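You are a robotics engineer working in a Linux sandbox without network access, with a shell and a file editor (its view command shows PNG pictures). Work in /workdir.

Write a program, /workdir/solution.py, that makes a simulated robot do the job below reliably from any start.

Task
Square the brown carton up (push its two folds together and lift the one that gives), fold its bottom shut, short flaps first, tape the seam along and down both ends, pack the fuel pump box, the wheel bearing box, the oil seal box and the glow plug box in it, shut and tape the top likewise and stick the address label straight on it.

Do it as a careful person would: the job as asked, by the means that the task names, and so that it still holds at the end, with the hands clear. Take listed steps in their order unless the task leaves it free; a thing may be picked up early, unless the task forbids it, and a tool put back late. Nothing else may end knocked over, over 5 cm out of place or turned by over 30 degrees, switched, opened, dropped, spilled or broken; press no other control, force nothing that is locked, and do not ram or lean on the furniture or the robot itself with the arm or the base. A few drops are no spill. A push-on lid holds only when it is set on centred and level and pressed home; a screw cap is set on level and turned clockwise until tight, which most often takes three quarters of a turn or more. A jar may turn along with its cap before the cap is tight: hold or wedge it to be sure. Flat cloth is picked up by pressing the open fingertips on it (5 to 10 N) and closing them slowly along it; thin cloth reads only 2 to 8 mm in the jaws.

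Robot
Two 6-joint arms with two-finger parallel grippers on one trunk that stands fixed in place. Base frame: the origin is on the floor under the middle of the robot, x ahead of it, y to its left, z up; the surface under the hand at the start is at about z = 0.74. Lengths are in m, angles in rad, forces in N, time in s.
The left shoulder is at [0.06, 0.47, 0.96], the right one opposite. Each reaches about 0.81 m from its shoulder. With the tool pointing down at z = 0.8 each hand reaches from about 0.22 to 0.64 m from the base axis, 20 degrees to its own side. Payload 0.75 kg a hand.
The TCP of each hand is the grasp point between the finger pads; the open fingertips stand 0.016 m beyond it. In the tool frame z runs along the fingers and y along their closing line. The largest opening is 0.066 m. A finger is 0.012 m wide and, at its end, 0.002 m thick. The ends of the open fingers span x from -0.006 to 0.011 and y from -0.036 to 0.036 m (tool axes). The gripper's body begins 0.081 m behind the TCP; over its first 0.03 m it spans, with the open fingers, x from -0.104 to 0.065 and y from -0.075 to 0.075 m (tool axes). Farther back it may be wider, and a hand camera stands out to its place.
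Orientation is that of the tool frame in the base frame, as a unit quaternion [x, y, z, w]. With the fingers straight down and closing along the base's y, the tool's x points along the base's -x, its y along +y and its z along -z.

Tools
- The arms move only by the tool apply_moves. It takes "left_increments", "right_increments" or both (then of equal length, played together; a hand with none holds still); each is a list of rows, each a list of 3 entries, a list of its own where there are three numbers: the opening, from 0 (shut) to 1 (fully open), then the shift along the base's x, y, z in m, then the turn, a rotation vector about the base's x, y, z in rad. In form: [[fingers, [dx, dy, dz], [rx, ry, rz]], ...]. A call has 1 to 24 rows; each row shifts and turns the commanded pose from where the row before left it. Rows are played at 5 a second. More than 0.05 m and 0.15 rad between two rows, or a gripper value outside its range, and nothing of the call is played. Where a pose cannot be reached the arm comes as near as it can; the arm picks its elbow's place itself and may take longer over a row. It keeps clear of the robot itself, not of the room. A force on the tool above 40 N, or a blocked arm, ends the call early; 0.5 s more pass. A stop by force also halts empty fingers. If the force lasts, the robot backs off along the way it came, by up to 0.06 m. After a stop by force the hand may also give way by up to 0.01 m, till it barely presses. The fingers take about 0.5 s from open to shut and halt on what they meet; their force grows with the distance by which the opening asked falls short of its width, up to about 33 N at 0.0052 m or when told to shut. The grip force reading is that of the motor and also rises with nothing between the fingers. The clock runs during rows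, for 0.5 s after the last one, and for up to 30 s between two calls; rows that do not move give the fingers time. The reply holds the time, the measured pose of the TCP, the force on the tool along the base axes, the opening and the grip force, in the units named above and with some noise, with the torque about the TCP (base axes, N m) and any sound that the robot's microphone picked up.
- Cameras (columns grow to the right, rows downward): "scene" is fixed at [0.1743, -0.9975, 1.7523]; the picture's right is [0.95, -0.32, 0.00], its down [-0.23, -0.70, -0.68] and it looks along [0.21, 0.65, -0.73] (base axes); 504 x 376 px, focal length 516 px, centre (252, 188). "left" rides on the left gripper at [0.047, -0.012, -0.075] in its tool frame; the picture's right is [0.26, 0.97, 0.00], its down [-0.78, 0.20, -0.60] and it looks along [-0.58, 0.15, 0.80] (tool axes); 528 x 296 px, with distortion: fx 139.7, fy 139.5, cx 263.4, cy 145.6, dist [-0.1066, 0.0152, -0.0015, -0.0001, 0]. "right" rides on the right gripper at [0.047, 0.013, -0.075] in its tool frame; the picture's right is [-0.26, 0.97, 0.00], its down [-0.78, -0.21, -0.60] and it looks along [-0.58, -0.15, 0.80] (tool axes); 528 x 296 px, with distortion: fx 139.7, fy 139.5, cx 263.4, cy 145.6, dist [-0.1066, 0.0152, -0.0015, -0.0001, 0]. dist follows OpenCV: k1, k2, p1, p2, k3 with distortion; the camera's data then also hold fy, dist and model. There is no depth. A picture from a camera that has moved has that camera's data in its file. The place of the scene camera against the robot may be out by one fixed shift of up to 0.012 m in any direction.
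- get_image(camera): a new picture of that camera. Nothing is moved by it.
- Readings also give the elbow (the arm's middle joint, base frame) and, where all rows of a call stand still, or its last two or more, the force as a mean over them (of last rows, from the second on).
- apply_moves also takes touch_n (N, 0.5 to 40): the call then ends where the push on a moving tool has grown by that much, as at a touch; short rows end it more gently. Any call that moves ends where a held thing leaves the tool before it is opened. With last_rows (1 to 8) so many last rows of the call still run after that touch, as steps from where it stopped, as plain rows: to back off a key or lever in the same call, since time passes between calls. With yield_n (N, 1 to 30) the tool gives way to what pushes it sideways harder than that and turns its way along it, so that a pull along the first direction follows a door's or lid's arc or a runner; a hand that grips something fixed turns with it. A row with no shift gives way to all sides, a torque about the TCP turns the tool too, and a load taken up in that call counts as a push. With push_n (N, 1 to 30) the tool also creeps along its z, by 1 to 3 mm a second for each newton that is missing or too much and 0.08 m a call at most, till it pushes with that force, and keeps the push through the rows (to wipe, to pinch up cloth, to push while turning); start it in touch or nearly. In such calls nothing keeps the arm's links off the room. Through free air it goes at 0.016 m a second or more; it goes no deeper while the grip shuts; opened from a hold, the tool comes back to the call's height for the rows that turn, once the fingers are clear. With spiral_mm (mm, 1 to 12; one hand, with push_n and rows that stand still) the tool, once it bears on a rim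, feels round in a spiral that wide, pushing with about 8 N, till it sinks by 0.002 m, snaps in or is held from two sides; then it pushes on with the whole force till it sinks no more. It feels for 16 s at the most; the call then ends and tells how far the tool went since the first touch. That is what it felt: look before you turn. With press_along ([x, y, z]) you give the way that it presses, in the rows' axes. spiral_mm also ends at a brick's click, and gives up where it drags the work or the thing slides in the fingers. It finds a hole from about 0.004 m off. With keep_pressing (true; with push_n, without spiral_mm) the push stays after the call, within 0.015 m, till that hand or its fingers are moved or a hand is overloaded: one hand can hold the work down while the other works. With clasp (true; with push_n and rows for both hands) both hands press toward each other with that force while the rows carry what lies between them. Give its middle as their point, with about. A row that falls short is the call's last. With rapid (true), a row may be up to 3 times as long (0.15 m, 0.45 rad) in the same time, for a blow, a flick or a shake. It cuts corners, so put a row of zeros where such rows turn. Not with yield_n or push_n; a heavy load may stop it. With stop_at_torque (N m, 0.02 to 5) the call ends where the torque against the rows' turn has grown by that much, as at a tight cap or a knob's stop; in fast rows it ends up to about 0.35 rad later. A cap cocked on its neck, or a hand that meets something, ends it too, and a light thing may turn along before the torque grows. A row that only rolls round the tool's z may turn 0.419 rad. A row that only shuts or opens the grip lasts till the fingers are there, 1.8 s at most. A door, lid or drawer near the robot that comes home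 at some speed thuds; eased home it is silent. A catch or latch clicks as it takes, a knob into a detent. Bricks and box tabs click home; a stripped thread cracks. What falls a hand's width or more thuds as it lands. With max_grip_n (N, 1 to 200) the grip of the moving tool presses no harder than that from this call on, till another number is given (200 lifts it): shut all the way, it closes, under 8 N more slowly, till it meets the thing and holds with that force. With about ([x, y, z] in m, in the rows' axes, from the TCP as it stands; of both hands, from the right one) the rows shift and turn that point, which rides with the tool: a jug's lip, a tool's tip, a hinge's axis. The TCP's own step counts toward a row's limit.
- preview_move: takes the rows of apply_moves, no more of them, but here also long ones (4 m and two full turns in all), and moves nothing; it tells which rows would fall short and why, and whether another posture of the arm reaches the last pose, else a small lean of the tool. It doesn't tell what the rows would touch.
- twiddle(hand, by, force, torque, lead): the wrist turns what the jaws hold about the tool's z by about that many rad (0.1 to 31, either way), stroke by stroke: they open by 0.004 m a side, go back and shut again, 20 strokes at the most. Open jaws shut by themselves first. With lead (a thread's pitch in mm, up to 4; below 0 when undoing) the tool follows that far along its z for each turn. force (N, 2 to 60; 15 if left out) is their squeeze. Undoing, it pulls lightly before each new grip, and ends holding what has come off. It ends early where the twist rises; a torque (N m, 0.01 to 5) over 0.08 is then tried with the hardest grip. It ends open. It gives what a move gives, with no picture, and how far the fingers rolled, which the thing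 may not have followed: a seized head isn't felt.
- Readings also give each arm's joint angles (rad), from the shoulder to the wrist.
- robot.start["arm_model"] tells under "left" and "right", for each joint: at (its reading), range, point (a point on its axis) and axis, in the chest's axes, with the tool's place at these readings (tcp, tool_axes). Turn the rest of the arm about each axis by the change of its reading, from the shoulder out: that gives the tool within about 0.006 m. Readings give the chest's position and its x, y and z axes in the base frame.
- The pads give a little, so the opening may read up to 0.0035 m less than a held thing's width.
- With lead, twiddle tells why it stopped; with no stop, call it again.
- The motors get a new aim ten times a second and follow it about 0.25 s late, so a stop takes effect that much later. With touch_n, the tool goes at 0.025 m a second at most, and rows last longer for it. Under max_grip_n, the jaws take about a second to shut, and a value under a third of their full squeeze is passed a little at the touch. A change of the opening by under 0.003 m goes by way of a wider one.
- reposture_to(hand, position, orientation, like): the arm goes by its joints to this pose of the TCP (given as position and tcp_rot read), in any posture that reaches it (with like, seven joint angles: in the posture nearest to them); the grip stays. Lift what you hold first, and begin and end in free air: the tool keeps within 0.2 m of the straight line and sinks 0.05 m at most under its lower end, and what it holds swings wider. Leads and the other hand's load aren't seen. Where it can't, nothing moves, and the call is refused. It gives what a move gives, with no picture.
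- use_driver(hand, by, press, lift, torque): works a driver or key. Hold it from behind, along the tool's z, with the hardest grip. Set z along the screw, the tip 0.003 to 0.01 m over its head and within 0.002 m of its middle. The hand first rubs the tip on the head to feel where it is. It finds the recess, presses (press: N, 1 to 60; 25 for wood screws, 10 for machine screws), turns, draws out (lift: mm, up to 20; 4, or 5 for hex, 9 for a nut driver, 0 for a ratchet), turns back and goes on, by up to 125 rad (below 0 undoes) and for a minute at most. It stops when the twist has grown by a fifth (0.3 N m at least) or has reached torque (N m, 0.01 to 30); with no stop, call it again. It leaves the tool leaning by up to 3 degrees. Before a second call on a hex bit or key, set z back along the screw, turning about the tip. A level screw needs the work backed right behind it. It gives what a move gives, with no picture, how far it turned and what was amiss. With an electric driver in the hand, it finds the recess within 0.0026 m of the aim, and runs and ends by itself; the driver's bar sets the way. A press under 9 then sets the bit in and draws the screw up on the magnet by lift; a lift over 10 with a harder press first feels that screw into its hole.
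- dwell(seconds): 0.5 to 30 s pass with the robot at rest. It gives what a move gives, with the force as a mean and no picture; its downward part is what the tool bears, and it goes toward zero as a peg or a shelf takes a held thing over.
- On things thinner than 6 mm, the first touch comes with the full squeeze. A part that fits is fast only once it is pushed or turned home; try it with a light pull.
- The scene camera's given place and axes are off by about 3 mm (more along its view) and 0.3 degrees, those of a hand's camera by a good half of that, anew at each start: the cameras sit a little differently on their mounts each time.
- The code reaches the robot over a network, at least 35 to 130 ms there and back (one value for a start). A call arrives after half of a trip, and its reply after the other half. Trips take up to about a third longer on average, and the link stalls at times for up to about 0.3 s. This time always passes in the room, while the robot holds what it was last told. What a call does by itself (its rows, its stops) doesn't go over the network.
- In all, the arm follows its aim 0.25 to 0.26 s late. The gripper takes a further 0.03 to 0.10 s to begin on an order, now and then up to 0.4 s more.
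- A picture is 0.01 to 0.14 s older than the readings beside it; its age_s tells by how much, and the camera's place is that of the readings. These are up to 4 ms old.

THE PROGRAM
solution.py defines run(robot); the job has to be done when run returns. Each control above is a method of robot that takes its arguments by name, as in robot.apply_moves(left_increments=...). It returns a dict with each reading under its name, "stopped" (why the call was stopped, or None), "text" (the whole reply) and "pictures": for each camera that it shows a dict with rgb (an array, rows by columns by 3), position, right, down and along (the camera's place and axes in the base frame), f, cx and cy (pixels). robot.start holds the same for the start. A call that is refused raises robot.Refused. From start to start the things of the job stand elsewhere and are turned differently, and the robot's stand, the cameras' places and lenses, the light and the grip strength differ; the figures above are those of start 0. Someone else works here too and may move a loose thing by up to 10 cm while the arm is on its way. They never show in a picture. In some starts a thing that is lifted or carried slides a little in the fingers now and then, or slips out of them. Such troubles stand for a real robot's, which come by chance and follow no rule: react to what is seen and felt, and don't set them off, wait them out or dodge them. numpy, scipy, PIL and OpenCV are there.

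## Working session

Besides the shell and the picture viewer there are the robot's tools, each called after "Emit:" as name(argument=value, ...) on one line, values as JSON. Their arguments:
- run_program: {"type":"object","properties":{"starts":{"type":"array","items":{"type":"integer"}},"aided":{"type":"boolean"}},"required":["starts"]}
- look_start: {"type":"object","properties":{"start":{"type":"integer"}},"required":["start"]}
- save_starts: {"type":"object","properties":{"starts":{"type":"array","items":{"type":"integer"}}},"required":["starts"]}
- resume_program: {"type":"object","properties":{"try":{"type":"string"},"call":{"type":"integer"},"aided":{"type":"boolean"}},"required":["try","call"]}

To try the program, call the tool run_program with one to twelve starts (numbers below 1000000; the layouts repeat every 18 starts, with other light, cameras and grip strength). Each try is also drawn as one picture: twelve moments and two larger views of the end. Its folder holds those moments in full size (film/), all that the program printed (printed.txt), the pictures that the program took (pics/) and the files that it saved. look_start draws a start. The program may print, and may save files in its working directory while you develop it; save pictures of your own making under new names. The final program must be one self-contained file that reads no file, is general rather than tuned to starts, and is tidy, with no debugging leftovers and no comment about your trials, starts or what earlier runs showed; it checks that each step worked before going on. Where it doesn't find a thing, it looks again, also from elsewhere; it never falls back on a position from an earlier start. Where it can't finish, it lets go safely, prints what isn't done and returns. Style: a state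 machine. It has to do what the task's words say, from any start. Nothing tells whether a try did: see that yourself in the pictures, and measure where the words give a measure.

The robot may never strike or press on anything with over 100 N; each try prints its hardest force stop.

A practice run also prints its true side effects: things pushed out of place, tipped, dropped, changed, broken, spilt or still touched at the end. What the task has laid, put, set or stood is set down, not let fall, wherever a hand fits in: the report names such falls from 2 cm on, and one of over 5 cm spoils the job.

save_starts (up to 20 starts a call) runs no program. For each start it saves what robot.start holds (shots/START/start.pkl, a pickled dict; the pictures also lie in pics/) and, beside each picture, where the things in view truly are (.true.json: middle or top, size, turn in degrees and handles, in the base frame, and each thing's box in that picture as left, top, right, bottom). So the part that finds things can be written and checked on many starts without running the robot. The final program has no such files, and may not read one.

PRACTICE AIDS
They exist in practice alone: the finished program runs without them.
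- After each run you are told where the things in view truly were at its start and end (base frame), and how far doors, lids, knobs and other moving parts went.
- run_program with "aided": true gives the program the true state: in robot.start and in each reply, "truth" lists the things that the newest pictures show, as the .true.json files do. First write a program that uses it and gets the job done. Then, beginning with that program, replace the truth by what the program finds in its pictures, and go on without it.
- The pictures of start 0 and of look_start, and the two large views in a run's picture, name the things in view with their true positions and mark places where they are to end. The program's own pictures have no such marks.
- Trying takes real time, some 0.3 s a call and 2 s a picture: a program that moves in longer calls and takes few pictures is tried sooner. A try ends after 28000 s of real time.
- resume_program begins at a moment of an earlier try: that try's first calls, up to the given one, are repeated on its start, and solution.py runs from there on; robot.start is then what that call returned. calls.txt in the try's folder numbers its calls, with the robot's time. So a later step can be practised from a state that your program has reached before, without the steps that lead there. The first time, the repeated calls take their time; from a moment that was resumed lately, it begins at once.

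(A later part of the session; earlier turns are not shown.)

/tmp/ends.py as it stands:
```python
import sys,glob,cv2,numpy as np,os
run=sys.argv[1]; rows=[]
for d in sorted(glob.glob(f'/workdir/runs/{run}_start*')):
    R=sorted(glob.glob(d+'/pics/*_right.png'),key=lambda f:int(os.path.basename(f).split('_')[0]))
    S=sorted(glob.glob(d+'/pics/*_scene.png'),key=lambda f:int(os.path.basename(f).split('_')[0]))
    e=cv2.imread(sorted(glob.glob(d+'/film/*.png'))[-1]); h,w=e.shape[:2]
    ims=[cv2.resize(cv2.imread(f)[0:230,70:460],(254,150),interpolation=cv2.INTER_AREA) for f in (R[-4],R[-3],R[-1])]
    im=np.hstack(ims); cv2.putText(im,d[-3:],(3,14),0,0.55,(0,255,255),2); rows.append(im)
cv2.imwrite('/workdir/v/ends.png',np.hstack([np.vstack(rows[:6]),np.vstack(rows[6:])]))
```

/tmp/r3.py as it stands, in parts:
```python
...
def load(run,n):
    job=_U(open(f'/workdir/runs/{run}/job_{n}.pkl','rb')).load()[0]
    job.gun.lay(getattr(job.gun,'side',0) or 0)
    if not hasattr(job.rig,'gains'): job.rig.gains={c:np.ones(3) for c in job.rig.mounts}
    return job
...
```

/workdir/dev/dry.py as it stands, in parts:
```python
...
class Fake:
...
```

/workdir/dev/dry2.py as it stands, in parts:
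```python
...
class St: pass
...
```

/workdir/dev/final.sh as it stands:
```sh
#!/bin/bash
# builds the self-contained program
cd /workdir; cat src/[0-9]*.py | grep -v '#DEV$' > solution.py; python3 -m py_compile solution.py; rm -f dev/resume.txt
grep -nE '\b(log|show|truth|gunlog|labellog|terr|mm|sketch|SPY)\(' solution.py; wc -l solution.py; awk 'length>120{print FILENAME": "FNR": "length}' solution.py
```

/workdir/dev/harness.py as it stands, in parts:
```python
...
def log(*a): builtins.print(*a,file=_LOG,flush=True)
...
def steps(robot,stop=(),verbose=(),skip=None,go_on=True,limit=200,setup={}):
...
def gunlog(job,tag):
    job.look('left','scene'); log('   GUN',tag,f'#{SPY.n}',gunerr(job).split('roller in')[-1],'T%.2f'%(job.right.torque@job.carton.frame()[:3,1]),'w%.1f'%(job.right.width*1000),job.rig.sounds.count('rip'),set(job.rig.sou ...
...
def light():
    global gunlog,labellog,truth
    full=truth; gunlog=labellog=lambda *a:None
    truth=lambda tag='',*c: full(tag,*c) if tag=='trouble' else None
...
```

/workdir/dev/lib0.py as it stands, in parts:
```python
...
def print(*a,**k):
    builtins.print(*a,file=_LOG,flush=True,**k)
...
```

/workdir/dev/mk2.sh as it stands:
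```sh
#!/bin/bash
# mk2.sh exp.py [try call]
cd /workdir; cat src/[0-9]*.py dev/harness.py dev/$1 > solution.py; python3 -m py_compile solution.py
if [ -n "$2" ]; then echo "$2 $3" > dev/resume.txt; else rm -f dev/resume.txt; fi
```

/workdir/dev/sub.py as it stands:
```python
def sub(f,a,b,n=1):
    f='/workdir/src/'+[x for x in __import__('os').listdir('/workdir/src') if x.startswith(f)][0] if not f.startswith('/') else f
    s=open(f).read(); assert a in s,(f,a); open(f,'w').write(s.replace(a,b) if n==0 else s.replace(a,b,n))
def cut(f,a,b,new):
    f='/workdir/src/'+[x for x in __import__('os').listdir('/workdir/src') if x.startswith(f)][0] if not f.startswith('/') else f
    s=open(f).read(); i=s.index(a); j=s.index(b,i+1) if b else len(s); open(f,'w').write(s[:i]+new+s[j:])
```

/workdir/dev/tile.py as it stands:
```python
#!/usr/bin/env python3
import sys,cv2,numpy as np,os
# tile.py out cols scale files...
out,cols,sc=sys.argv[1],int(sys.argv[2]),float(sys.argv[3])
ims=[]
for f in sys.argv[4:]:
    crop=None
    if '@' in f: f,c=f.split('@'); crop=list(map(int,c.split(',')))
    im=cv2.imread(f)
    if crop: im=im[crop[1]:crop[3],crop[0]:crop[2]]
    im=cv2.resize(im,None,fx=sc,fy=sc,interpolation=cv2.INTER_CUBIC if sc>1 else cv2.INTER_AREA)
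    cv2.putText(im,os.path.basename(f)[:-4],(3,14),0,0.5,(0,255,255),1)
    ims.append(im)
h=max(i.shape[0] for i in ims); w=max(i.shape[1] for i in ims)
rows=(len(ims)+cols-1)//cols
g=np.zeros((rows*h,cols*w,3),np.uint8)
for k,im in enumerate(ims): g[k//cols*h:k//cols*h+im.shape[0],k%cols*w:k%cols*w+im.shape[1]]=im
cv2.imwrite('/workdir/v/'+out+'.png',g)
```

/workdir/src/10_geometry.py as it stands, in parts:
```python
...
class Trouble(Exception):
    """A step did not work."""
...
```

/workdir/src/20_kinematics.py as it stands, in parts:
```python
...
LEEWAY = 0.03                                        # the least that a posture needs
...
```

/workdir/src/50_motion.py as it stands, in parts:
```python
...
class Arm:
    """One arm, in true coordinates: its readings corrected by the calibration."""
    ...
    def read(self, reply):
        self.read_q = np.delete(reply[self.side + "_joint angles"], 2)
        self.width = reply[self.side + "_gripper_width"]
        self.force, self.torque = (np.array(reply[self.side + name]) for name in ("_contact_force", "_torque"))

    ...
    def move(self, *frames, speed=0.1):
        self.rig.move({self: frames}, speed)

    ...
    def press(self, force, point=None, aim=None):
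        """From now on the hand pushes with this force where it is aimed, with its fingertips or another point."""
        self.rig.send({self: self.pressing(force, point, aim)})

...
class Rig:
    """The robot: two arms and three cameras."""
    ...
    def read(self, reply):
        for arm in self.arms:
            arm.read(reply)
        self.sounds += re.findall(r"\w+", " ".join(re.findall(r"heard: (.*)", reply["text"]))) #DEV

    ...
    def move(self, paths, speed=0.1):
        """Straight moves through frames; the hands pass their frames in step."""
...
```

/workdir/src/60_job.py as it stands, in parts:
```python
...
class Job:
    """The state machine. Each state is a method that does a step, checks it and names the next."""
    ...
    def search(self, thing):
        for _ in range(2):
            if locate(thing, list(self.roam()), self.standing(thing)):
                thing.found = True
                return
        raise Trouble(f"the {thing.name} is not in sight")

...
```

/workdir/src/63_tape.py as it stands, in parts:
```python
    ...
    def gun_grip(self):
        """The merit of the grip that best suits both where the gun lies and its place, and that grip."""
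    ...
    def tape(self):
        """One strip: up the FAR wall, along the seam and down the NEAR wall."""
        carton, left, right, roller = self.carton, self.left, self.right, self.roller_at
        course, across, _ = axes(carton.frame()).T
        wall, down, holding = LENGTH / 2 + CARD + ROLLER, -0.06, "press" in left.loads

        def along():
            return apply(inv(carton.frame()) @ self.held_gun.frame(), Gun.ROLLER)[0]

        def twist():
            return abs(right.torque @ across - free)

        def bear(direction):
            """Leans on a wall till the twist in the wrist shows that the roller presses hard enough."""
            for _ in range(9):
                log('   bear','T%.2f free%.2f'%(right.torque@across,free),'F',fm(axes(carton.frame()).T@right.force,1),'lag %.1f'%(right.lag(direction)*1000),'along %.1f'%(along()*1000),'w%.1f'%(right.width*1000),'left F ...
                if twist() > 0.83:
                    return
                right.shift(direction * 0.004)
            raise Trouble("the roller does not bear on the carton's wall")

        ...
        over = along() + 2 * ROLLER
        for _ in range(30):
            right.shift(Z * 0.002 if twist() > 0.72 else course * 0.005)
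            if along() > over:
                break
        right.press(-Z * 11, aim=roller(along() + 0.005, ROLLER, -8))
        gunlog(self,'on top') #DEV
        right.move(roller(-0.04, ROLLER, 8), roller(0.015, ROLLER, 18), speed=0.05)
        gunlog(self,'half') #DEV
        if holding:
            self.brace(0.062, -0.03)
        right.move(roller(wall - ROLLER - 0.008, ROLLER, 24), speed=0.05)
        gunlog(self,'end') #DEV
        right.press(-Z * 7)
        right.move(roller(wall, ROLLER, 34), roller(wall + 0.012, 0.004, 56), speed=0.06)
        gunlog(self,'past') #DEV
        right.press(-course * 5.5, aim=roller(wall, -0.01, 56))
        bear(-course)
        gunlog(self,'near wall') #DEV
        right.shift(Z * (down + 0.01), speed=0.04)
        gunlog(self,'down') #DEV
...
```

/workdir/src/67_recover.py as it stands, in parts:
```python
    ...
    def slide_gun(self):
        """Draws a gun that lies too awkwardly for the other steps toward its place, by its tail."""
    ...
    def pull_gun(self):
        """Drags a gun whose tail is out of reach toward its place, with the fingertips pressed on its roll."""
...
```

```bash
cd /workdir && python3 - <<'E'
import glob,re,collections
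c=collections.Counter()
for f in glob.glob('runs/*/log.txt'):
    if int(f.split('/')[1][:3])<60: continue
    n0=None
    for l in open(f):
        m=re.search(r"GUN (on wall|half) .* w[\d.]+ (\d+) ",l)
        if m:
            if m[1]=='on wall': n0=int(m[2])
            elif n0 is not None:
                c[int(m[2])-n0]+=1
                if int(m[2])-n0<4: print(f,l[:120].strip())
print(sorted(c.items()))
E
sed -n 303,335p src/50_motion.py; grep -n "^import\|^from" src/*.py; sed -n 134,149p src/63_tape.py; sed -n 1,25p src/10_geometry.py
```

```text
runs/085_start13/log.txt GUN half #269  carton(-4,22,7) o(428,-187,866) T0.37 w22.4 0 set()
runs/071_start4/log.txt GUN half #242  carton(15,-4,12) o(413,-214,866) az154 w(-0.00,0.00,1.00) th87 U(90,90,90,90) L(-2,0,4,-0) T-0.07 w21.
runs/085_start12/log.txt GUN half #270  carton(17,-8,11) o(352,-174,866) T0.19 w21.8 0 set()
runs/072_start4/log.txt GUN half #238  carton(-37,8,23) o(380,-227,866) az153 w(-0.00,-0.01,1.00) th87 U(90,90,90,90) L(-1,0,11,-0) T0.17 w24
runs/085_start11/log.txt GUN half #268  carton(8,-3,9) o(399,-182,866) T0.27 w21.7 0 set()
[(0, 3), (3, 2), (5, 8), (6, 44), (7, 12), (8, 1)]
    def __init__(self, robot, obstacles):
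        self.robot, self.obstacles = robot, obstacles
        self.left, self.right = self.arms = Arm(self, "left"), Arm(self, "right")
        self.mounts = {"scene": Unknown(np.zeros(6), vec(0.007, 0.007, 0.008, 0.005, 0.005, 0.005)),
                       "left": Unknown(np.zeros(6), vec(0.0012, 0.0012, 0.002, 0.003, 0.003, 0.003)),
                       "right": Unknown(np.zeros(6), vec(0.0012, 0.0012, 0.002, 0.003, 0.003, 0.003))}
        self.gains = {camera: np.ones(3) for camera in self.mounts}
        self.sounds = [] #DEV
        self.read(robot.start)
        for arm in self.arms:
            arm.rest()

    def read(self, reply):
        for arm in self.arms:
            arm.read(reply)
        self.sounds += re.findall(r"\w+", " ".join(re.findall(r"heard: (.*)", reply["text"]))) #DEV

    def shot(self, camera, picture=None):
        picture = picture or self.robot.get_image(camera=camera)["pictures"][camera]
        balls = np.vstack([body(arm.side, arm.q, arm.width) for arm in self.arms])
        return Shot(picture, self.mounts[camera], self.gains[camera], balls, getattr(self, camera, None))

    def move(self, paths, speed=0.1):
        """Straight moves through frames; the hands pass their frames in step."""
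        joints = {arm: [arm.aim_q] for arm in paths}
        for frames in zip(*paths.values()):
            lasts = [forward(arm.side, joints[arm][-1]) for arm in paths]
            count = max(len(between(a, b, speed / 5, min(speed, 0.12))) for a, b in zip(lasts, frames))
            for arm, last, frame in zip(paths, lasts, frames):
                shift, swing = difference(last, frame)
                for share in np.arange(1, count + 1) / count:
                    step = pose(place(last) + shift * share, spin(swing * share) @ axes(last))
                    q = posture_near(arm.side, step, joints[arm][-1])
src/10_geometry.py:7:import re #DEV
src/10_geometry.py:8:from collections import Counter
src/10_geometry.py:9:from contextlib import suppress
src/10_geometry.py:10:from functools import cached_property, lru_cache
src/10_geometry.py:11:from itertools import product
src/10_geometry.py:13:import cv2
src/10_geometry.py:14:import numpy as np
src/10_geometry.py:15:from scipy.spatial.transform import Rotation
    def put_gun_back(self):
        arm, grip = self.right, self.gun_place
        arm.travel(raised(grip, 0.1), grip)
        arm.move(raised(grip, 0.03))
        arm.settle()
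        arm.move(raised(grip, 0.008), speed=0.05)
        arm.loads.clear()
        arm.move(grip, speed=0.03)
        arm.release(0.75)
        arm.shift(Z * 0.1)
        self.in_hand.remove(self.gun)
        self.gun.put(self.borrowed)
        self.gun.floor = BENCH
        self.find_again(self.gun, "right", "scene")
        return "check_tape" if self.seams > self.upright else "recover"

"""Sets up, packs, tapes and labels a carton with two arms.

The program is a state machine (class Job, at the end). It rests on three layers: a model
of the arms, a fit of simple shapes to the edges in the pictures, and moves that make up
for the arms' sag and friction. Lengths are in m, forces in N, and named angles in degrees.
"""
import re #DEV
from collections import Counter
from contextlib import suppress
from functools import cached_property, lru_cache
from itertools import product

import cv2
import numpy as np
from scipy.spatial.transform import Rotation


class Trouble(Exception):
    """A step did not work."""


# ---------------------------------------------------------------- geometry

X, Y, Z = np.eye(3)
FLAT = np.array([1.0, 1.0, 0.0])
```

```bash
cd /workdir && cat > /tmp/p2.py <<'E'
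exec(open('/workdir/dev/sub.py').read())
sub('10','import re #DEV','import re')
sub('50','''        self.sounds = [] #DEV
''','''        self.rips = 0       # how many replies have told of the sound of tape coming off its roll
        self.sounds = [] #DEV
''')
sub('50','''            arm.read(reply)
        self.sounds +=''','''            arm.read(reply)
        self.rips += bool(re.search(r"heard:.*\\brip\\b", reply["text"]))
        self.sounds +=''')
sub('63','''"press" in left.loads

        def along():''','''"press" in left.loads
        rips, firm = self.rig.rips, 0.83 + 0.04 * min(self.visits["tape not caught"], 3)

        def along():''')
sub('63','if twist() > 0.83:','if twist() > firm:')
sub('63','''        gunlog(self,'half') #DEV
''','''        gunlog(self,'half') #DEV
        if self.rig.rips == rips:
            self.visits["tape not caught"] += 1
            raise Trouble("the tape does not come off the roll")
''')
E
python3 /tmp/p2.py; grep === runs/119_start143/log.txt | head -12; cat > dev/x18.py <<'E'
def run(robot):
    light(); Rig.rips=0; Rig.sounds=[]
    old=Job.tape
    def tape(s):
        s.visits['tape not caught']=-8; Job.tape=old; press=Arm.press; n=[0]
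        def soft(a,f,*b,**k):
            if a.side=='right' and not n[0]: n[0]=1; f=f*0.4
            return press(a,f,*b,**k)
        Arm.press=soft
        try: return old(s)
        finally: Arm.press=press; log('rips',s.rig.rips,s.visits['tape not caught'])
    Job.tape=tape
    steps(robot,stop=('fold_long','check_tape'),limit=7)
E
N=$(grep "=== tape at" runs/119_start143/log.txt | head -1 | awk '{print $5}'); echo $N; dev/mk2.sh x18.py 119_start143 $N
```

```text
=== lay_out at call 31 t=51 cpu=27
=== take_flap at call 31 t=51 cpu=29
=== lift at call 60 t=119 cpu=30
=== square_up at call 64 t=136 cpu=31
=== stand_up at call 94 t=181 cpu=33
=== fold_short at call 110 t=194 cpu=35
=== fold_long at call 137 t=239 cpu=37
=== shut at call 160 t=271 cpu=38
=== take_gun at call 194 t=317 cpu=39
=== tape at call 215 t=342 cpu=45
=== put_gun_back at call 288 t=434 cpu=51
=== check_tape at call 302 t=456 cpu=54
215
```

Emit:
resume_program(try="119_start143", call=215, aided=true)

```text
start 143: the program ran to its end; ended at 452 s after 74 calls; force stops 0; side effects: none; picture: runs/120_start143/film.png
truly, at the start (base frame, m): brown carton middle [0.414, -0.131, 0.742], turned -59.0 degrees; fuel pump box middle [0.538, 0.199, 0.76], turned 98.0 degrees; brown carton inside top [0.376, -0.154, 0.818], turned -59.0 degrees; wheel bearing box middle [0.326, 0.071, 0.752], turned -90.0 degrees; oil seal box middle [0.414, 0.127, 0.756], turned 150.0 degrees; glow plug box middle [0.312, 0.199, 0.754], turned 93.0 degrees; address label middle [0.587, 0.053, 0.815], turned -79.0 degrees; brown carton front bottom flap middle [0.338, -0.177, 0.742], turned to 0.0 degrees (shut 90.0, open 0.0); brown carton left bottom flap middle [0.323, -0.145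, 0.748], turned to 0.0 degrees (shut 90.0, open 0.0); brown carton back bottom flap middle [0.416, -0.305, 0.751], turned to 0.0 degrees (shut 90.0, open 0.0); brown carton left wall middle [0.396, -0.101, 0.748], turned to 2.0 degrees (shut 90.0, open 0.0); brown carton back wall middle [0.492, -0.259, 0.751], turned to 178.0 degrees (shut 90.0, open 0.0); brown carton left top flap middle [0.468, -0.057, 0.748], turned to 0.0 degrees (shut 90.0, open 0.0); brown carton front top flap middle [0.49, -0.085, 0.742], turned to 0.0 degrees (shut 90.0, open 0.0); brown carton back top flap middle [0.568, -0.213, 0.751], turned to 0.0 degrees (shut 90.0, open 0.0); label feeder middle [0.612, 0.058, 0.777], turned -79.0 degrees
truly, at the end (base frame, m): brown carton middle [0.432, -0.144, 0.866], turned 151.0 degrees; fuel pump box middle [0.538, 0.199, 0.76], turned 98.0 degrees; brown carton inside top [0.394, -0.211, 0.911], turned 151.0 degrees; wheel bearing box middle [0.326, 0.071, 0.752], turned -90.0 degrees; oil seal box middle [0.414, 0.127, 0.756], turned 150.0 degrees; glow plug box middle [0.312, 0.199, 0.754], turned 93.0 degrees; address label middle [0.587, 0.053, 0.815], turned -79.0 degrees; red tape gun middle [0.577, -0.517, 0.769], turned 3.0 degrees; brown carton left wall middle [0.489, -0.264, 0.866], turned to 87.5 degrees (shut 90.0, open 0.0); brown carton left top flap middle [0.49, -0.264, 0.782], turned to -0.8 degrees (shut 90.0, open 0.0); brown carton left bottom flap middle [0.457, -0.244, 0.913], turned to 89.9 degrees (shut 90.0, open 0.0); brown carton back wall middle [0.351, -0.275, 0.866], turned to 92.5 degrees (shut 90.0, open 0.0); brown carton back top flap middle [0.352, -0.274, 0.778], turned to 1.2 degrees (shut 90.0,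 open 0.0); brown carton back bottom flap middle [0.37, -0.242, 0.917], turned to 90.2 degrees (shut 90.0, open 0.0); folded blue t-shirt middle [0.476, -0.892, 0.749], turned -91.0 degrees; brown carton front bottom flap middle [0.413, -0.177, 0.917], turned to 90.3 degrees (shut 90.0, open 0.0)
truly, parts that move: brown carton front bottom flap turns from 90 (shut) to 0 (open) degrees: 0 at the start, -6.4 to 90.4 on the way, 90.3 at the end; brown carton left bottom flap turns from 90 (shut) to 0 (open) degrees: 0 at the start, 0 to 110.8 on the way, 89.9 at the end; brown carton back bottom flap turns from 90 (shut) to 0 (open) degrees: 0 at the start, -25.6 to 90.3 on the way, 90.2 at the end; brown carton left wall turns from 90 (shut) to 0 (open) degrees: 2 at the start, 2 to 135 on the way, 87.5 at the end; brown carton back wall turns from 90 (shut) to 0 (open) degrees: 178 at the start, 45 to 178 on the way, 92.5 at the end; brown carton left top flap turns from 90 (shut) to 0 (open) degrees: 0 at the start, -1 to 0 on the way, -0.8 at the end; brown carton front top flap turns from 90 (shut) to 0 (open) degrees: 0 at the start, -1.2 to 3.1 on the way, 0.9 at the end; brown carton back top flap turns from 90 (shut) to 0 (open) degrees: 0 at the start, -3.3 to 5 on the way, 1.2 at the end
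```

```bash
cd /workdir && grep -E "===|rips|bear|FALLEN" runs/120_start143/log.txt | cut -c1-120; cat > /tmp/o1.py <<'E'
exec(open('/workdir/dev/dry2.py').read().split("if __name__")[0])
st=pickle.load(open('/workdir/runs/117_start137/start.pkl','rb')); r=Fake(st)
class U(pickle.Unpickler):
    def persistent_load(s,n): return r if n=='SPY' else globals()[n]
job,state,_=U(open('/workdir/runs/118_start137/job_327.pkl','rb')).load(); St.job=job
St.lee={'left':9,'right':9}; St.gap=St.stand=9; St.th=(9,''); St.rep=St.rows=0; St.state=state; St.hops=''
Job.still_there=lambda *a:True; Arm.squeeze=lambda *a:None; Arm.straddle=lambda s,f,h,w:s.move(f)
for i in range(3):
    m=job.gun_grip()[0]; print(job.gun.x.round(3),'grip merit',round(m,2))
    if m>=LEEWAY: break
    t=time.time(); n=job.slide_gun(); print('slide',n,round(time.time()-t))
    if n=='pull_gun': print(job.pull_gun())
E
timeout 100 python3 /tmp/o1.py
```

```text
   bear T0.36 free0.03 F (-4.8,-1.9,-4.8) lag 0.3 along -126.7 w21.8 left F (1.9,-1.9,17.5) (-4,1,4)
   bear T0.52 free0.03 F (-6.9,-2.9,-3.9) lag 2.6 along -124.9 w21.8 left F (0.7,-1.1,17.0) (-4,1,4)
   bear T0.53 free0.03 F (-7.9,-2.7,-4.6) lag 4.9 along -123.8 w21.8 left F (1.3,-2.4,17.8) (-4,1,4)
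   bear T0.60 free0.03 F (-8.0,-1.5,-4.1) lag 7.1 along -122.7 w21.8 left F (0.9,-2.0,17.4) (-4,1,4)
   bear T-0.68 free0.03 F (3.6,-0.4,-2.2) lag 0.2 along 124.2 w21.8 left F (2.0,-0.3,18.7) (-4,-4,6)
rips 5 -8
=== put_gun_back at call 275 t=431 cpu=4
=== check_tape at call 289 t=452 cpu=6
[  0.52   -0.538 141.629] grip merit 1.07
```

```bash
cd /workdir && sed -i 's/min(self.visits\["tape not caught"\], 3)/min(self.visits["tape not caught"], 2)/' src/63_tape.py && dev/final.sh && python3 -m pyflakes solution.py 2>/dev/null | head; diff keep/sol_113.py solution.py; cp solution.py keep/sol_121.py; cp -r src keep/src_121
```

```text
2588 solution.py
6a7
> import re
1223a1225
>         self.rips = 0       # how many replies have told of the sound of tape coming off its roll
1230a1233
>         self.rips += bool(re.search(r"heard:.*\brip\b", reply["text"]))
1331c1334
< RESCUES = ("recover", "fetch_carton", "fetch_gun", "slide_gun", "tip_gun", "turn_gun")
---
> RESCUES = ("recover", "fetch_carton", "fetch_gun", "slide_gun", "pull_gun", "tip_gun", "turn_gun")
1414c1417
<     def drag(self, arm, thing, grip, goal):
---
>     def drag(self, arm, thing, grip, goal, force=4):
1422c1425
<         arm.press(-Z * 4 + unit(place(goal) - place(thing.frame()) + Z * 1e-9) * FLAT * 3)
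---
>         arm.press((unit(place(goal) - place(thing.frame()) + Z * 1e-9) * FLAT * 0.75 - Z) * force)
1808a1812
>         rips, firm = self.rig.rips, 0.83 + 0.04 * min(self.visits["tape not caught"], 2)
1819c1823
<                 if twist() > 0.83:
---
>                 if twist() > firm:
1842a1847,1849
>         if self.rig.rips == rips:
>             self.visits["tape not caught"] += 1
>             raise Trouble("the tape does not come off the roll")
2360,2361c2367,2370
<     def slide_gun(self):
<         """Draws a gun that lies too awkwardly for the other steps toward its place, by its tail."""
---
>     def way_home(self, trail, turns, grips):
>         """The best free way that brings the gun nearer to its place and a grip that lasts along it, or None.
> 
>         trail: gives the gun's footings along a way."""
2363c2372
<         tail, spine = apply(gun.rest, Gun.TAIL), apply(inv(gun.footing()), gun.spine())
---
>         spine = apply(inv(gun.footing()), gun.spine())
2366,2373d2374
<         def trail(way):
<             """The gun's footings while its tail is drawn this way and its roll swings in behind."""
<             footings = [gun.footing()]
<             for _ in range(6):
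<                 swing = spin(np.cross(way / 6, footings[-1][:3, 0]) / 0.17)
<                 footings.append(shifted(turned(footings[-1], swing, apply(footings[-1], tail)), way / 6))
<             return footings
< 
2383,2384d2383
<         grips = [pose(tail * FLAT + Z * 0.033, spin(X * rad(lean)) @ leaning(0, tilt, roll))
<                  for lean, tilt, roll in product((0, 15, -15, 30, -30), (20, 0, 40, -20, -35), (180, 0))]
2386c2385
<         ways = [heading(gun.x[2] + turn) * length for turn, length in product(range(75, 286, 15), (0.06, 0.12, 0.2))]
---
>         ways = [heading(gun.x[2] + turn) * length for turn, length in product(turns, (0.06, 0.12, 0.2))]
2388,2392c2387,2407
<         for way, grip in product(ways, grips):
<             if arm.posture_for([footing @ grip for footing in trail(way)], 1)[1] > 1:
<                 break
<         else:
<             raise Trouble("no way to draw the tape gun nearer")
---
>         return next(((way, grip) for way, grip in product(ways, grips)
>                      if arm.posture_for([footing @ grip for footing in trail(way)], 1)[1] > 1), None)
> 
>     def slide_gun(self):
>         """Draws a gun that lies too awkwardly for the other steps toward its place, by its tail."""
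>         gun, arm, tail = self.gun, self.right, apply(self.gun.rest, Gun.TAIL)
> 
>         def trail(way):
>             """The gun's footings while its tail is drawn this way and its roll swings in behind."""
>             footings = [gun.footing()]
>             for _ in range(6):
>                 swing = spin(np.cross(way / 6, footings[-1][:3, 0]) / 0.17)
>                 footings.append(shifted(turned(footings[-1], swing, apply(footings[-1], tail)), way / 6))
>             return footings
> 
>         grips = [pose(tail * FLAT + Z * 0.033, spin(X * rad(lean)) @ leaning(0, tilt, roll))
>                  for lean, tilt, roll in product((0, 15, -15, 30, -30), (20, 0, 40, -20, -35), (180, 0))]
>         plan = self.way_home(trail, range(75, 286, 15), grips)
>         if not plan:
>             return "pull_gun"
>         way, grip = plan
2405a2421,2438
>         return "recover"
> 
>     def pull_gun(self):
>         """Drags a gun whose tail is out of reach toward its place, with the fingertips pressed on its roll."""
>         gun, arm = self.gun, self.right
>         top = apply(gun.rest, Gun.ROLL) * FLAT + Z * (0.058 if gun.side % 180 == 0 else 0.1)
>         away = azimuth(place(gun.frame()) - SHOULDERS["right"]) - gun.x[2]
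> 
>         def trail(way):
>             return [shifted(gun.footing(), way * share) for share in np.linspace(0, 1, 7)]
> 
>         grips = [tip_at(top, leaning(away, tilt, roll)) for tilt, roll in product((0, 15, 30, 45), (180, 0))]
>         plan = self.way_home(trail, range(0, 360, 15), grips)
>         if not plan:
>             raise Trouble("no way to draw the tape gun nearer")
>         way, grip = plan
>         arm.fingers(0.3)
>         self.drag(arm, gun, inv(gun.rest) @ grip, shifted(gun.frame(), way), force=12)
```

Emit:
run_program(starts=[148,149,150,151], aided=false)

```text
start 148: the program ran to its end; ended at 1206 s after 847 calls; force stops 0; side effects: none; picture: runs/121_start148/film.png
truly, at the start (base frame, m): fuel pump box middle [0.499, 0.108, 0.76], turned -65.0 degrees; brown carton inside top [0.43, -0.177, 0.818], turned -90.0 degrees; wheel bearing box middle [0.361, -0.005, 0.752], turned 19.0 degrees; oil seal box middle [0.504, -0.023, 0.756], turned 6.0 degrees; glow plug box middle [0.37, 0.138, 0.754], turned -94.0 degrees; address label middle [0.61, 0.083, 0.815], turned -90.0 degrees; brown carton back wall middle [0.475, -0.327, 0.751], turned to 178.0 degrees (shut 90.0, open 0.0); brown carton back bottom flap middle [0.386, -0.327, 0.751], turned to 0.0 degrees (shut 90.0, open 0.0); brown carton right wall middle [0.475, -0.362, 0.744], turned to 2.0 degrees (shut 90.0, open 0.0); brown carton right bottom flap middle [0.39, -0.362, 0.744], turned to -0.0 degrees (shut 90.0, open 0.0); brown carton back top flap middle [0.564, -0.327, 0.751], turned to 0.0 degrees (shut 90.0, open 0.0); brown carton right top flap middle [0.56, -0.362, 0.744], turned to -0.0 degrees (shut 90.0, open 0.0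); brown carton front bottom flap middle [0.386, -0.177, 0.742], turned to 0.0 degrees (shut 90.0, open 0.0); brown carton left wall middle [0.475, -0.142, 0.748], turned to 2.0 degrees (shut 90.0, open 0.0); brown carton left bottom flap middle [0.39, -0.142, 0.748], turned to 0.0 degrees (shut 90.0, open 0.0); brown carton left top flap middle [0.56, -0.142, 0.748], turned to 0.0 degrees (shut 90.0, open 0.0)
truly, at the end (base frame, m): brown carton middle [0.452, -0.157, 0.792], turned -29.0 degrees; address label middle [0.409, -0.193, 0.845], turned -119.0 degrees; brown carton right top flap middle [0.482, -0.263, 0.839], turned to 89.7 degrees (shut 90.0, open 0.0); brown carton back top flap middle [0.403, -0.261, 0.843], turned to 90.0 degrees (shut 90.0, open 0.0); brown carton front top flap middle [0.434, -0.191, 0.843], turned to 90.1 degrees (shut 90.0, open 0.0); brown carton back wall middle [0.384, -0.295, 0.792], turned to 92.6 degrees (shut 90.0, open 0.0); brown carton right wall middle [0.516, -0.28, 0.792], turned to 87.4 degrees (shut 90.0, open 0.0); brown carton left top flap middle [0.354, -0.189, 0.839], turned to 89.7 degrees (shut 90.0, open 0.0); brown carton left wall middle [0.32, -0.172, 0.792], turned to 87.4 degrees (shut 90.0, open 0.0); red tape gun middle [0.523, -0.591, 0.769], turned 11.0 degrees; label feeder middle [0.636, 0.083, 0.777], turned -90.0 degrees
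truly, parts that move: brown carton back wall turns from 90 (shut) to 0 (open) degrees: 178 at the start, 45 to 178 on the way, 92.6 at the end; brown carton back bottom flap turns from 90 (shut) to 0 (open) degrees: 0 at the start, -23.2 to 90.3 on the way, 90 at the end; brown carton right wall turns from 90 (shut) to 0 (open) degrees: 2 at the start, 2 to 135 on the way, 87.4 at the end; brown carton right bottom flap turns from 90 (shut) to 0 (open) degrees: -0 at the start, -0 to 112.7 on the way, 89.7 at the end; brown carton back top flap turns from 90 (shut) to 0 (open) degrees: 0 at the start, -45.5 to 90.3 on the way, 90 at the end; brown carton right top flap turns from 90 (shut) to 0 (open) degrees: -0 at the start, -0 to 112.8 on the way, 89.7 at the end; brown carton front bottom flap turns from 90 (shut) to 0 (open) degrees: 0 at the start, -5.7 to 90.3 on the way, 90 at the end; brown carton left wall turns from 90 (shut) to 0 (open) degrees: 2 at the start, 2 to 135 on the way, 87.4 at the end

start 149: the program ran to its end; ended at 1268 s after 838 calls; force stops 0; side effects: none; picture: runs/121_start149/film.png
truly, at the start (base frame, m): fuel pump box middle [0.428, 0.136, 0.76], turned -9.0 degrees; brown carton inside top [0.38, -0.227, 0.818], turned -90.0 degrees; wheel bearing box middle [0.529, -0.08, 0.752], turned -93.0 degrees; oil seal box middle [0.429, -0.041, 0.756], turned -59.0 degrees; glow plug box middle [0.442, 0.051, 0.754], turned 169.0 degrees; address label middle [0.56, 0.033, 0.815], turned -90.0 degrees; label feeder middle [0.586, 0.033, 0.777], turned -90.0 degrees; brown carton back wall middle [0.425, -0.377, 0.751], turned to 178.0 degrees (shut 90.0, open 0.0); brown carton back bottom flap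 middle [0.336, -0.377, 0.751], turned to 0.0 degrees (shut 90.0, open 0.0); brown carton right wall middle [0.425, -0.412, 0.744], turned to 2.0 degrees (shut 90.0, open 0.0); brown carton left bottom flap middle [0.34, -0.192, 0.748], turned to 0.0 degrees (shut 90.0, open 0.0); brown carton right bottom flap middle [0.34, -0.412, 0.744], turned to -0.0 degrees (shut 90.0, open 0.0); brown carton back top flap middle [0.514, -0.377, 0.751], turned to 0.0 degrees (shut 90.0, open 0.0); brown carton left wall middle [0.425, -0.192, 0.748], turned to 2.0 degrees (shut 90.0, open 0.0); brown carton right top flap middle [0.51, -0.412, 0.744], turned to -0.0 degrees (shut 90.0, open 0.0); brown carton front bottom flap middle [0.336, -0.227, 0.742], turned to 0.0 degrees (shut 90.0, open 0.0)
truly, at the end (base frame, m): brown carton middle [0.416, -0.152, 0.792], turned -31.0 degrees; address label middle [0.392, -0.199, 0.845], turned -121.0 degrees; brown carton right top flap middle [0.441, -0.258, 0.839], turned to 89.7 degrees (shut 90.0, open 0.0); brown carton back top flap middle [0.361, -0.254, 0.843], turned to 90.0 degrees (shut 90.0, open 0.0); brown carton front top flap middle [0.396, -0.184, 0.843], turned to 90.0 degrees (shut 90.0, open 0.0); brown carton right wall middle [0.474, -0.277, 0.792], turned to 87.7 degrees (shut 90.0, open 0.0); brown carton back wall middle [0.341, -0.286, 0.792], turned to 92.3 degrees (shut 90.0, open 0.0); brown carton left top flap middle [0.316, -0.18, 0.839], turned to 89.7 degrees (shut 90.0, open 0.0); brown carton left wall middle [0.283, -0.161, 0.792], turned to 87.7 degrees (shut 90.0, open 0.0); label feeder middle [0.586, 0.033, 0.777], turned -90.0 degrees; red tape gun middle [0.472, -0.639, 0.769], turned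 10.0 degrees; leaflet middle [0.799, -0.302, 0.873], turned -90.0 degrees
truly, parts that move: brown carton back wall turns from 90 (shut) to 0 (open) degrees: 178 at the start, 45 to 178 on the way, 92.3 at the end; brown carton back bottom flap turns from 90 (shut) to 0 (open) degrees: 0 at the start, -20.7 to 90.3 on the way, 90 at the end; brown carton right wall turns from 90 (shut) to 0 (open) degrees: 2 at the start, 2 to 135 on the way, 87.7 at the end; brown carton left bottom flap turns from 90 (shut) to 0 (open) degrees: 0 at the start, 0 to 121.4 on the way, 89.7 at the end; brown carton right bottom flap turns from 90 (shut) to 0 (open) degrees: -0 at the start, -0 to 112.7 on the way, 89.7 at the end; brown carton back top flap turns from 90 (shut) to 0 (open) degrees: 0 at the start, -46 to 90.3 on the way, 90 at the end; brown carton left wall turns from 90 (shut) to 0 (open) degrees: 2 at the start, 2 to 135 on the way, 87.7 at the end; brown carton right top flap turns from 90 (shut) to 0 (open) degrees: -0 at the start, -0 to 112.1 on the way, 89.7 at the end

start 150: the program ran to its end; ended at 1402 s after 952 calls; force stops 0; side effects: none; picture: runs/121_start150/film.png
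truly, at the start (base frame, m): brown carton middle [0.476, -0.153, 0.742], turned -83.0 degrees; fuel pump box middle [0.494, 0.2, 0.76], turned -114.0 degrees; brown carton inside top [0.432, -0.158, 0.818], turned -83.0 degrees; wheel bearing box middle [0.39, 0.116, 0.752], turned -63.0 degrees; oil seal box middle [0.478, 0.039, 0.756], turned 173.0 degrees; glow plug box middle [0.392, 0.223, 0.754], turned 106.0 degrees; address label middle [0.6, 0.175, 0.815], turned -97.0 degrees; brown carton left bottom flap middle [0.387, -0.129, 0.748], turned to 0.0 degrees (shut 90.0, open 0.0); brown carton front bottom flap middle [0.388, -0.164, 0.742], turned to 0.0 degrees (shut 90.0, open 0.0); brown carton left wall middle [0.471, -0.118, 0.748], turned to 2.0 degrees (shut 90.0, open 0.0); brown carton back bottom flap middle [0.406, -0.313, 0.751], turned to 0.0 degrees (shut 90.0, open 0.0); brown carton left top flap middle [0.556, -0.107, 0.748], turned to 0.0 degrees (shut 90.0, open 0.0); brown carton back wall middle [0.495, -0.301, 0.751], turned to 178.0 degrees (shut 90.0, open 0.0); brown carton front top flap middle [0.564, -0.142, 0.742], turned to 0.0 degrees (shut 90.0, open 0.0)
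truly, at the end (base frame, m): brown carton middle [0.451, -0.134, 0.792], turned -31.0 degrees; address label middle [0.432, -0.185, 0.845], turned -122.0 degrees; label feeder middle [0.625, 0.172, 0.777], turned -97.0 degrees; red tape gun middle [0.565, -0.548, 0.769], turned 9.0 degrees; brown carton back wall middle [0.379, -0.269, 0.792], turned to 92.5 degrees (shut 90.0, open 0.0); folded blue t-shirt middle [0.509, -0.897, 0.769], turned -89.0 degrees; brown carton back top flap middle [0.398, -0.237, 0.843], turned to 90.0 degrees (shut 90.0, open 0.0); folded blue t-shirt middle [0.526, -0.892, 0.749], turned -91.0 degrees
truly, parts that move: brown carton left bottom flap turns from 90 (shut) to 0 (open) degrees: 0 at the start, 0 to 119.6 on the way, 89.7 at the end; brown carton front bottom flap turns from 90 (shut) to 0 (open) degrees: 0 at the start, -5.6 to 90.4 on the way, 90 at the end; brown carton left wall turns from 90 (shut) to 0 (open) degrees: 2 at the start, 2 to 135 on the way, 87.5 at the end; brown carton back bottom flap turns from 90 (shut) to 0 (open) degrees: 0 at the start, -21.7 to 90.3 on the way, 90 at the end; brown carton left top flap turns from 90 (shut) to 0 (open) degrees: 0 at the start, -1 to 110.7 on the way, 89.7 at the end; brown carton back wall turns from 90 (shut) to 0 (open) degrees: 178 at the start, 45 to 178 on the way, 92.5 at the end; brown carton front top flap turns from 90 (shut) to 0 (open) degrees: 0 at the start, -35.6 to 90.4 on the way, 90 at the end; brown carton back top flap turns from 90 (shut) to 0 (open) degrees: 0 at the start, -46.1 to 90.3 on the way, 90 at the end
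pack: a move was cut short (stopped in row 1 (right hand): the held thing left the tool; the commanded pose is now the measured one)

start 151: the program ran to its end; ended at 1299 s after 836 calls; force stops 0; side effects: none; picture: runs/121_start151/film.png
truly, at the start (base frame, m): fuel pump box middle [0.479, 0.196, 0.76], turned 88.0 degrees; brown carton inside top [0.374, -0.138, 0.818], turned -67.0 degrees; wheel bearing box middle [0.303, 0.066, 0.752], turned -91.0 degrees; oil seal box middle [0.476, 0.097, 0.756], turned 156.0 degrees; glow plug box middle [0.396, 0.1, 0.754], turned -90.0 degrees; address label middle [0.589, 0.177, 0.815], turned -89.0 degrees; brown carton left bottom flap middle [0.323, -0.122, 0.748], turned to 0.0 degrees (shut 90.0, open 0.0); brown carton front bottom flap middle [0.333, -0.155, 0.742], turned to 0.0 degrees (shut 90.0, open 0.0); brown carton left wall middle [0.401, -0.089, 0.748], turned to 2.0 degrees (shut 90.0, open 0.0); brown carton left top flap middle [0.479, -0.056, 0.748], turned to 0.0 degrees (shut 90.0, open 0.0); brown carton back bottom flap middle [0.391, -0.294, 0.751], turned to 0.0 degrees (shut 90.0, open 0.0); brown carton front top flap middle [0.497, -0.086, 0.742], turned to 0.0 degrees (shut 90.0, open 0.0); brown carton back wall middle [0.473, -0.259, 0.751], turned to 178.0 degrees (shut 90.0, open 0.0); brown carton back top flap middle [0.555, -0.225, 0.751], turned to 0.0 degrees (shut 90.0, open 0.0)
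truly, at the end (base frame, m): brown carton middle [0.412, -0.132, 0.792], turned -28.0 degrees; address label middle [0.393, -0.182, 0.845], turned -119.0 degrees; label feeder middle [0.615, 0.177, 0.777], turned -89.0 degrees; red tape gun middle [0.515, -0.484, 0.769], turned 12.0 degrees; folded blue t-shirt middle [0.459, -0.897, 0.769], turned -89.0 degrees; folded blue t-shirt middle [0.476, -0.892, 0.749], turned -91.0 degrees; brown carton back wall middle [0.345, -0.271, 0.792], turned to 92.6 degrees (shut 90.0, open 0.0); brown carton back top flap middle [0.363, -0.237, 0.843], turned to 90.0 degrees (shut 90.0, open 0.0)
truly, parts that move: brown carton left bottom flap turns from 90 (shut) to 0 (open) degrees: 0 at the start, 0 to 122.9 on the way, 89.7 at the end; brown carton front bottom flap turns from 90 (shut) to 0 (open) degrees: 0 at the start, -6.2 to 90.4 on the way, 90 at the end; brown carton left wall turns from 90 (shut) to 0 (open) degrees: 2 at the start, 2 to 135 on the way, 87.4 at the end; brown carton left top flap turns from 90 (shut) to 0 (open) degrees: 0 at the start, -1.1 to 110.6 on the way, 89.8 at the end; brown carton back bottom flap turns from 90 (shut) to 0 (open) degrees: 0 at the start, -26.7 to 90.3 on the way, 90 at the end; brown carton front top flap turns from 90 (shut) to 0 (open) degrees: 0 at the start, -34.2 to 90.4 on the way, 90.1 at the end; brown carton back wall turns from 90 (shut) to 0 (open) degrees: 178 at the start, 45 to 178 on the way, 92.6 at the end; brown carton back top flap turns from 90 (shut) to 0 (open) degrees: 0 at the start, -46.2 to 90.3 on the way, 90 at the end
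```

```bash
cd /workdir; uptime; nproc; for d in runs/116_* runs/121_*; do echo $d $(stat -c %y $d/solution.py | cut -c12-19) $(stat -c %y $d/pics/000_scene.png | cut -c12-19) $(stat -c %y $d/film.png | cut -c12-19); done; sed -i 's/np.hstack(\[np.vstack(rows\[:6\]),np.vstack(rows\[6:\])\])/np.vstack(rows)/; s/(254,150)/(390,230)/' /tmp/ends.py; python3 /tmp/ends.py 121
```

```text
 19:30:40 up  8:21,  0 users,  load average: 0.38, 0.30, 0.33
2
runs/116_start136 17:17:51 00:00:00 00:00:00
runs/116_start137 17:18:42 00:00:00 00:00:00
runs/116_start138 17:18:11 00:00:00 00:00:00
runs/116_start139 17:17:50 00:00:00 00:00:00
runs/116_start140 17:17:52 00:00:00 00:00:00
runs/116_start141 17:18:14 00:00:00 00:00:00
runs/116_start142 17:18:41 00:00:00 00:00:00
runs/116_start143 17:18:14 00:00:00 00:00:00
runs/116_start144 17:17:52 00:00:00 00:00:00
runs/116_start145 17:18:39 00:00:00 00:00:00
runs/116_start146 17:18:34 00:00:00 00:00:00
runs/116_start147 17:18:14 00:00:00 00:00:00
runs/121_start148 19:01:37 00:00:00 00:00:00
runs/121_start149 19:01:39 00:00:00 00:00:00
runs/121_start150 19:01:38 00:00:00 00:00:00
runs/121_start151 19:01:36 00:00:00 00:00:00
```

View /workdir/v/ends.png

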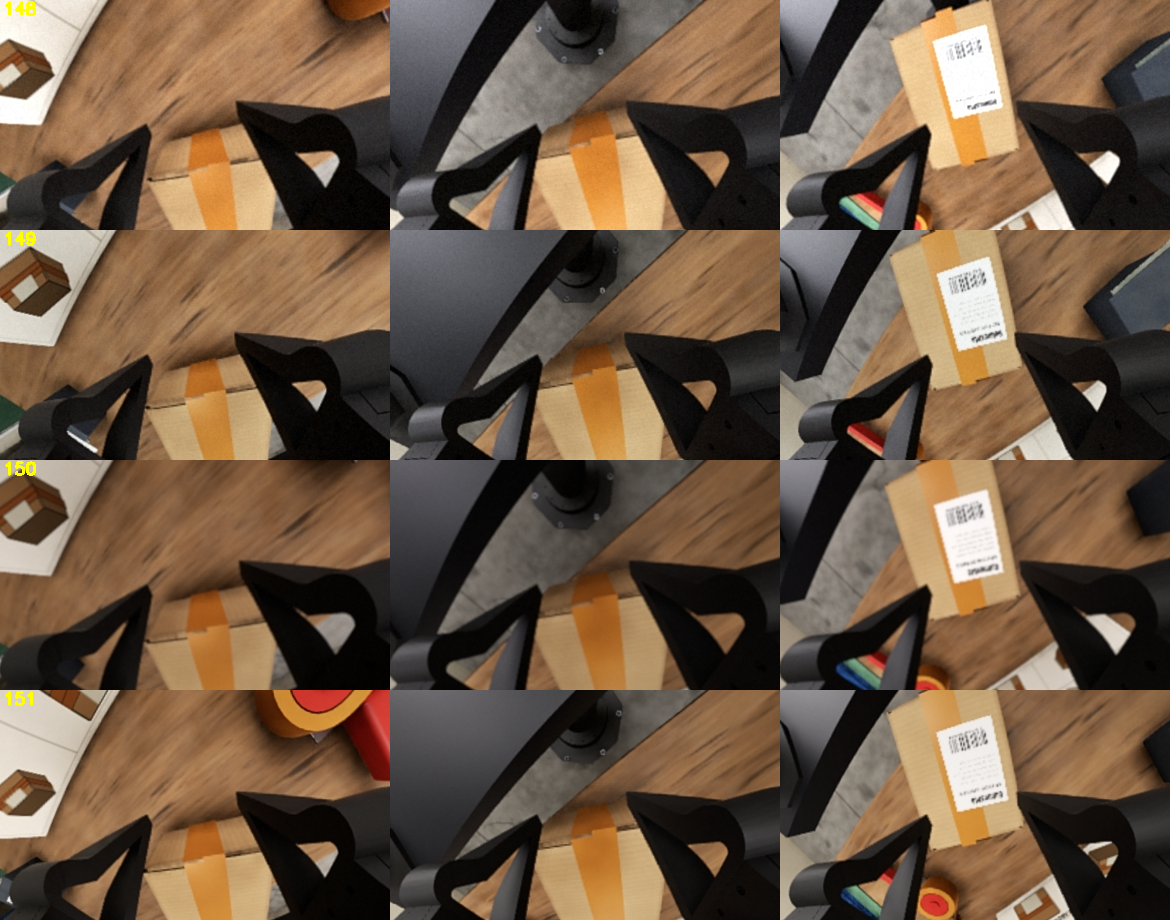

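```bash
cd /workdir && cmp solution.py keep/sol_121.py && cmp solution.py runs/121_start150/solution.py && echo "final = tested"; grep -nE "#DEV|open\(|pickle|truth" solution.py; python3 dev/tile.py last 4 0.6 $(for d in runs/116_start14[2-7] runs/121_start*; do ls $d/film/*.png | tail -1; done)
```

```text
final = tested
```

View /workdir/v/last.png

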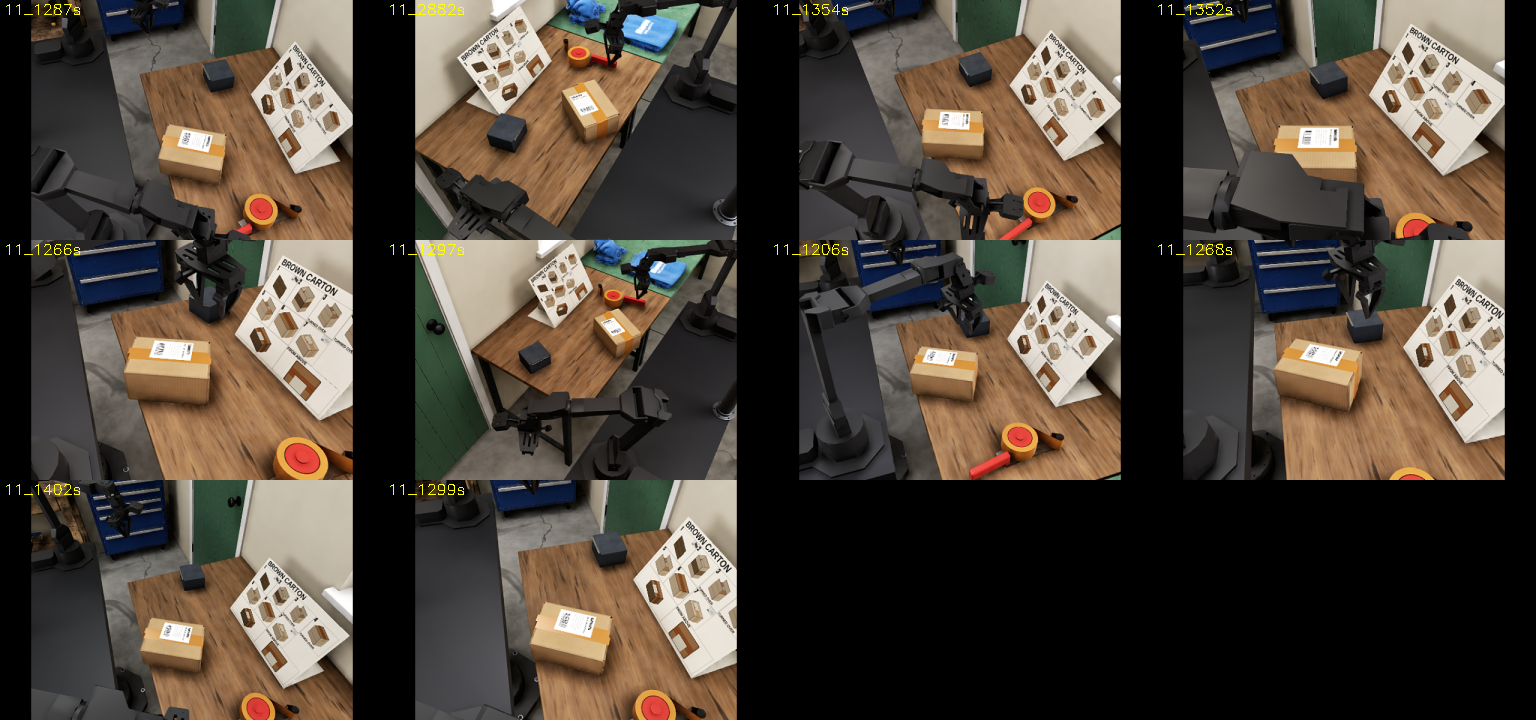

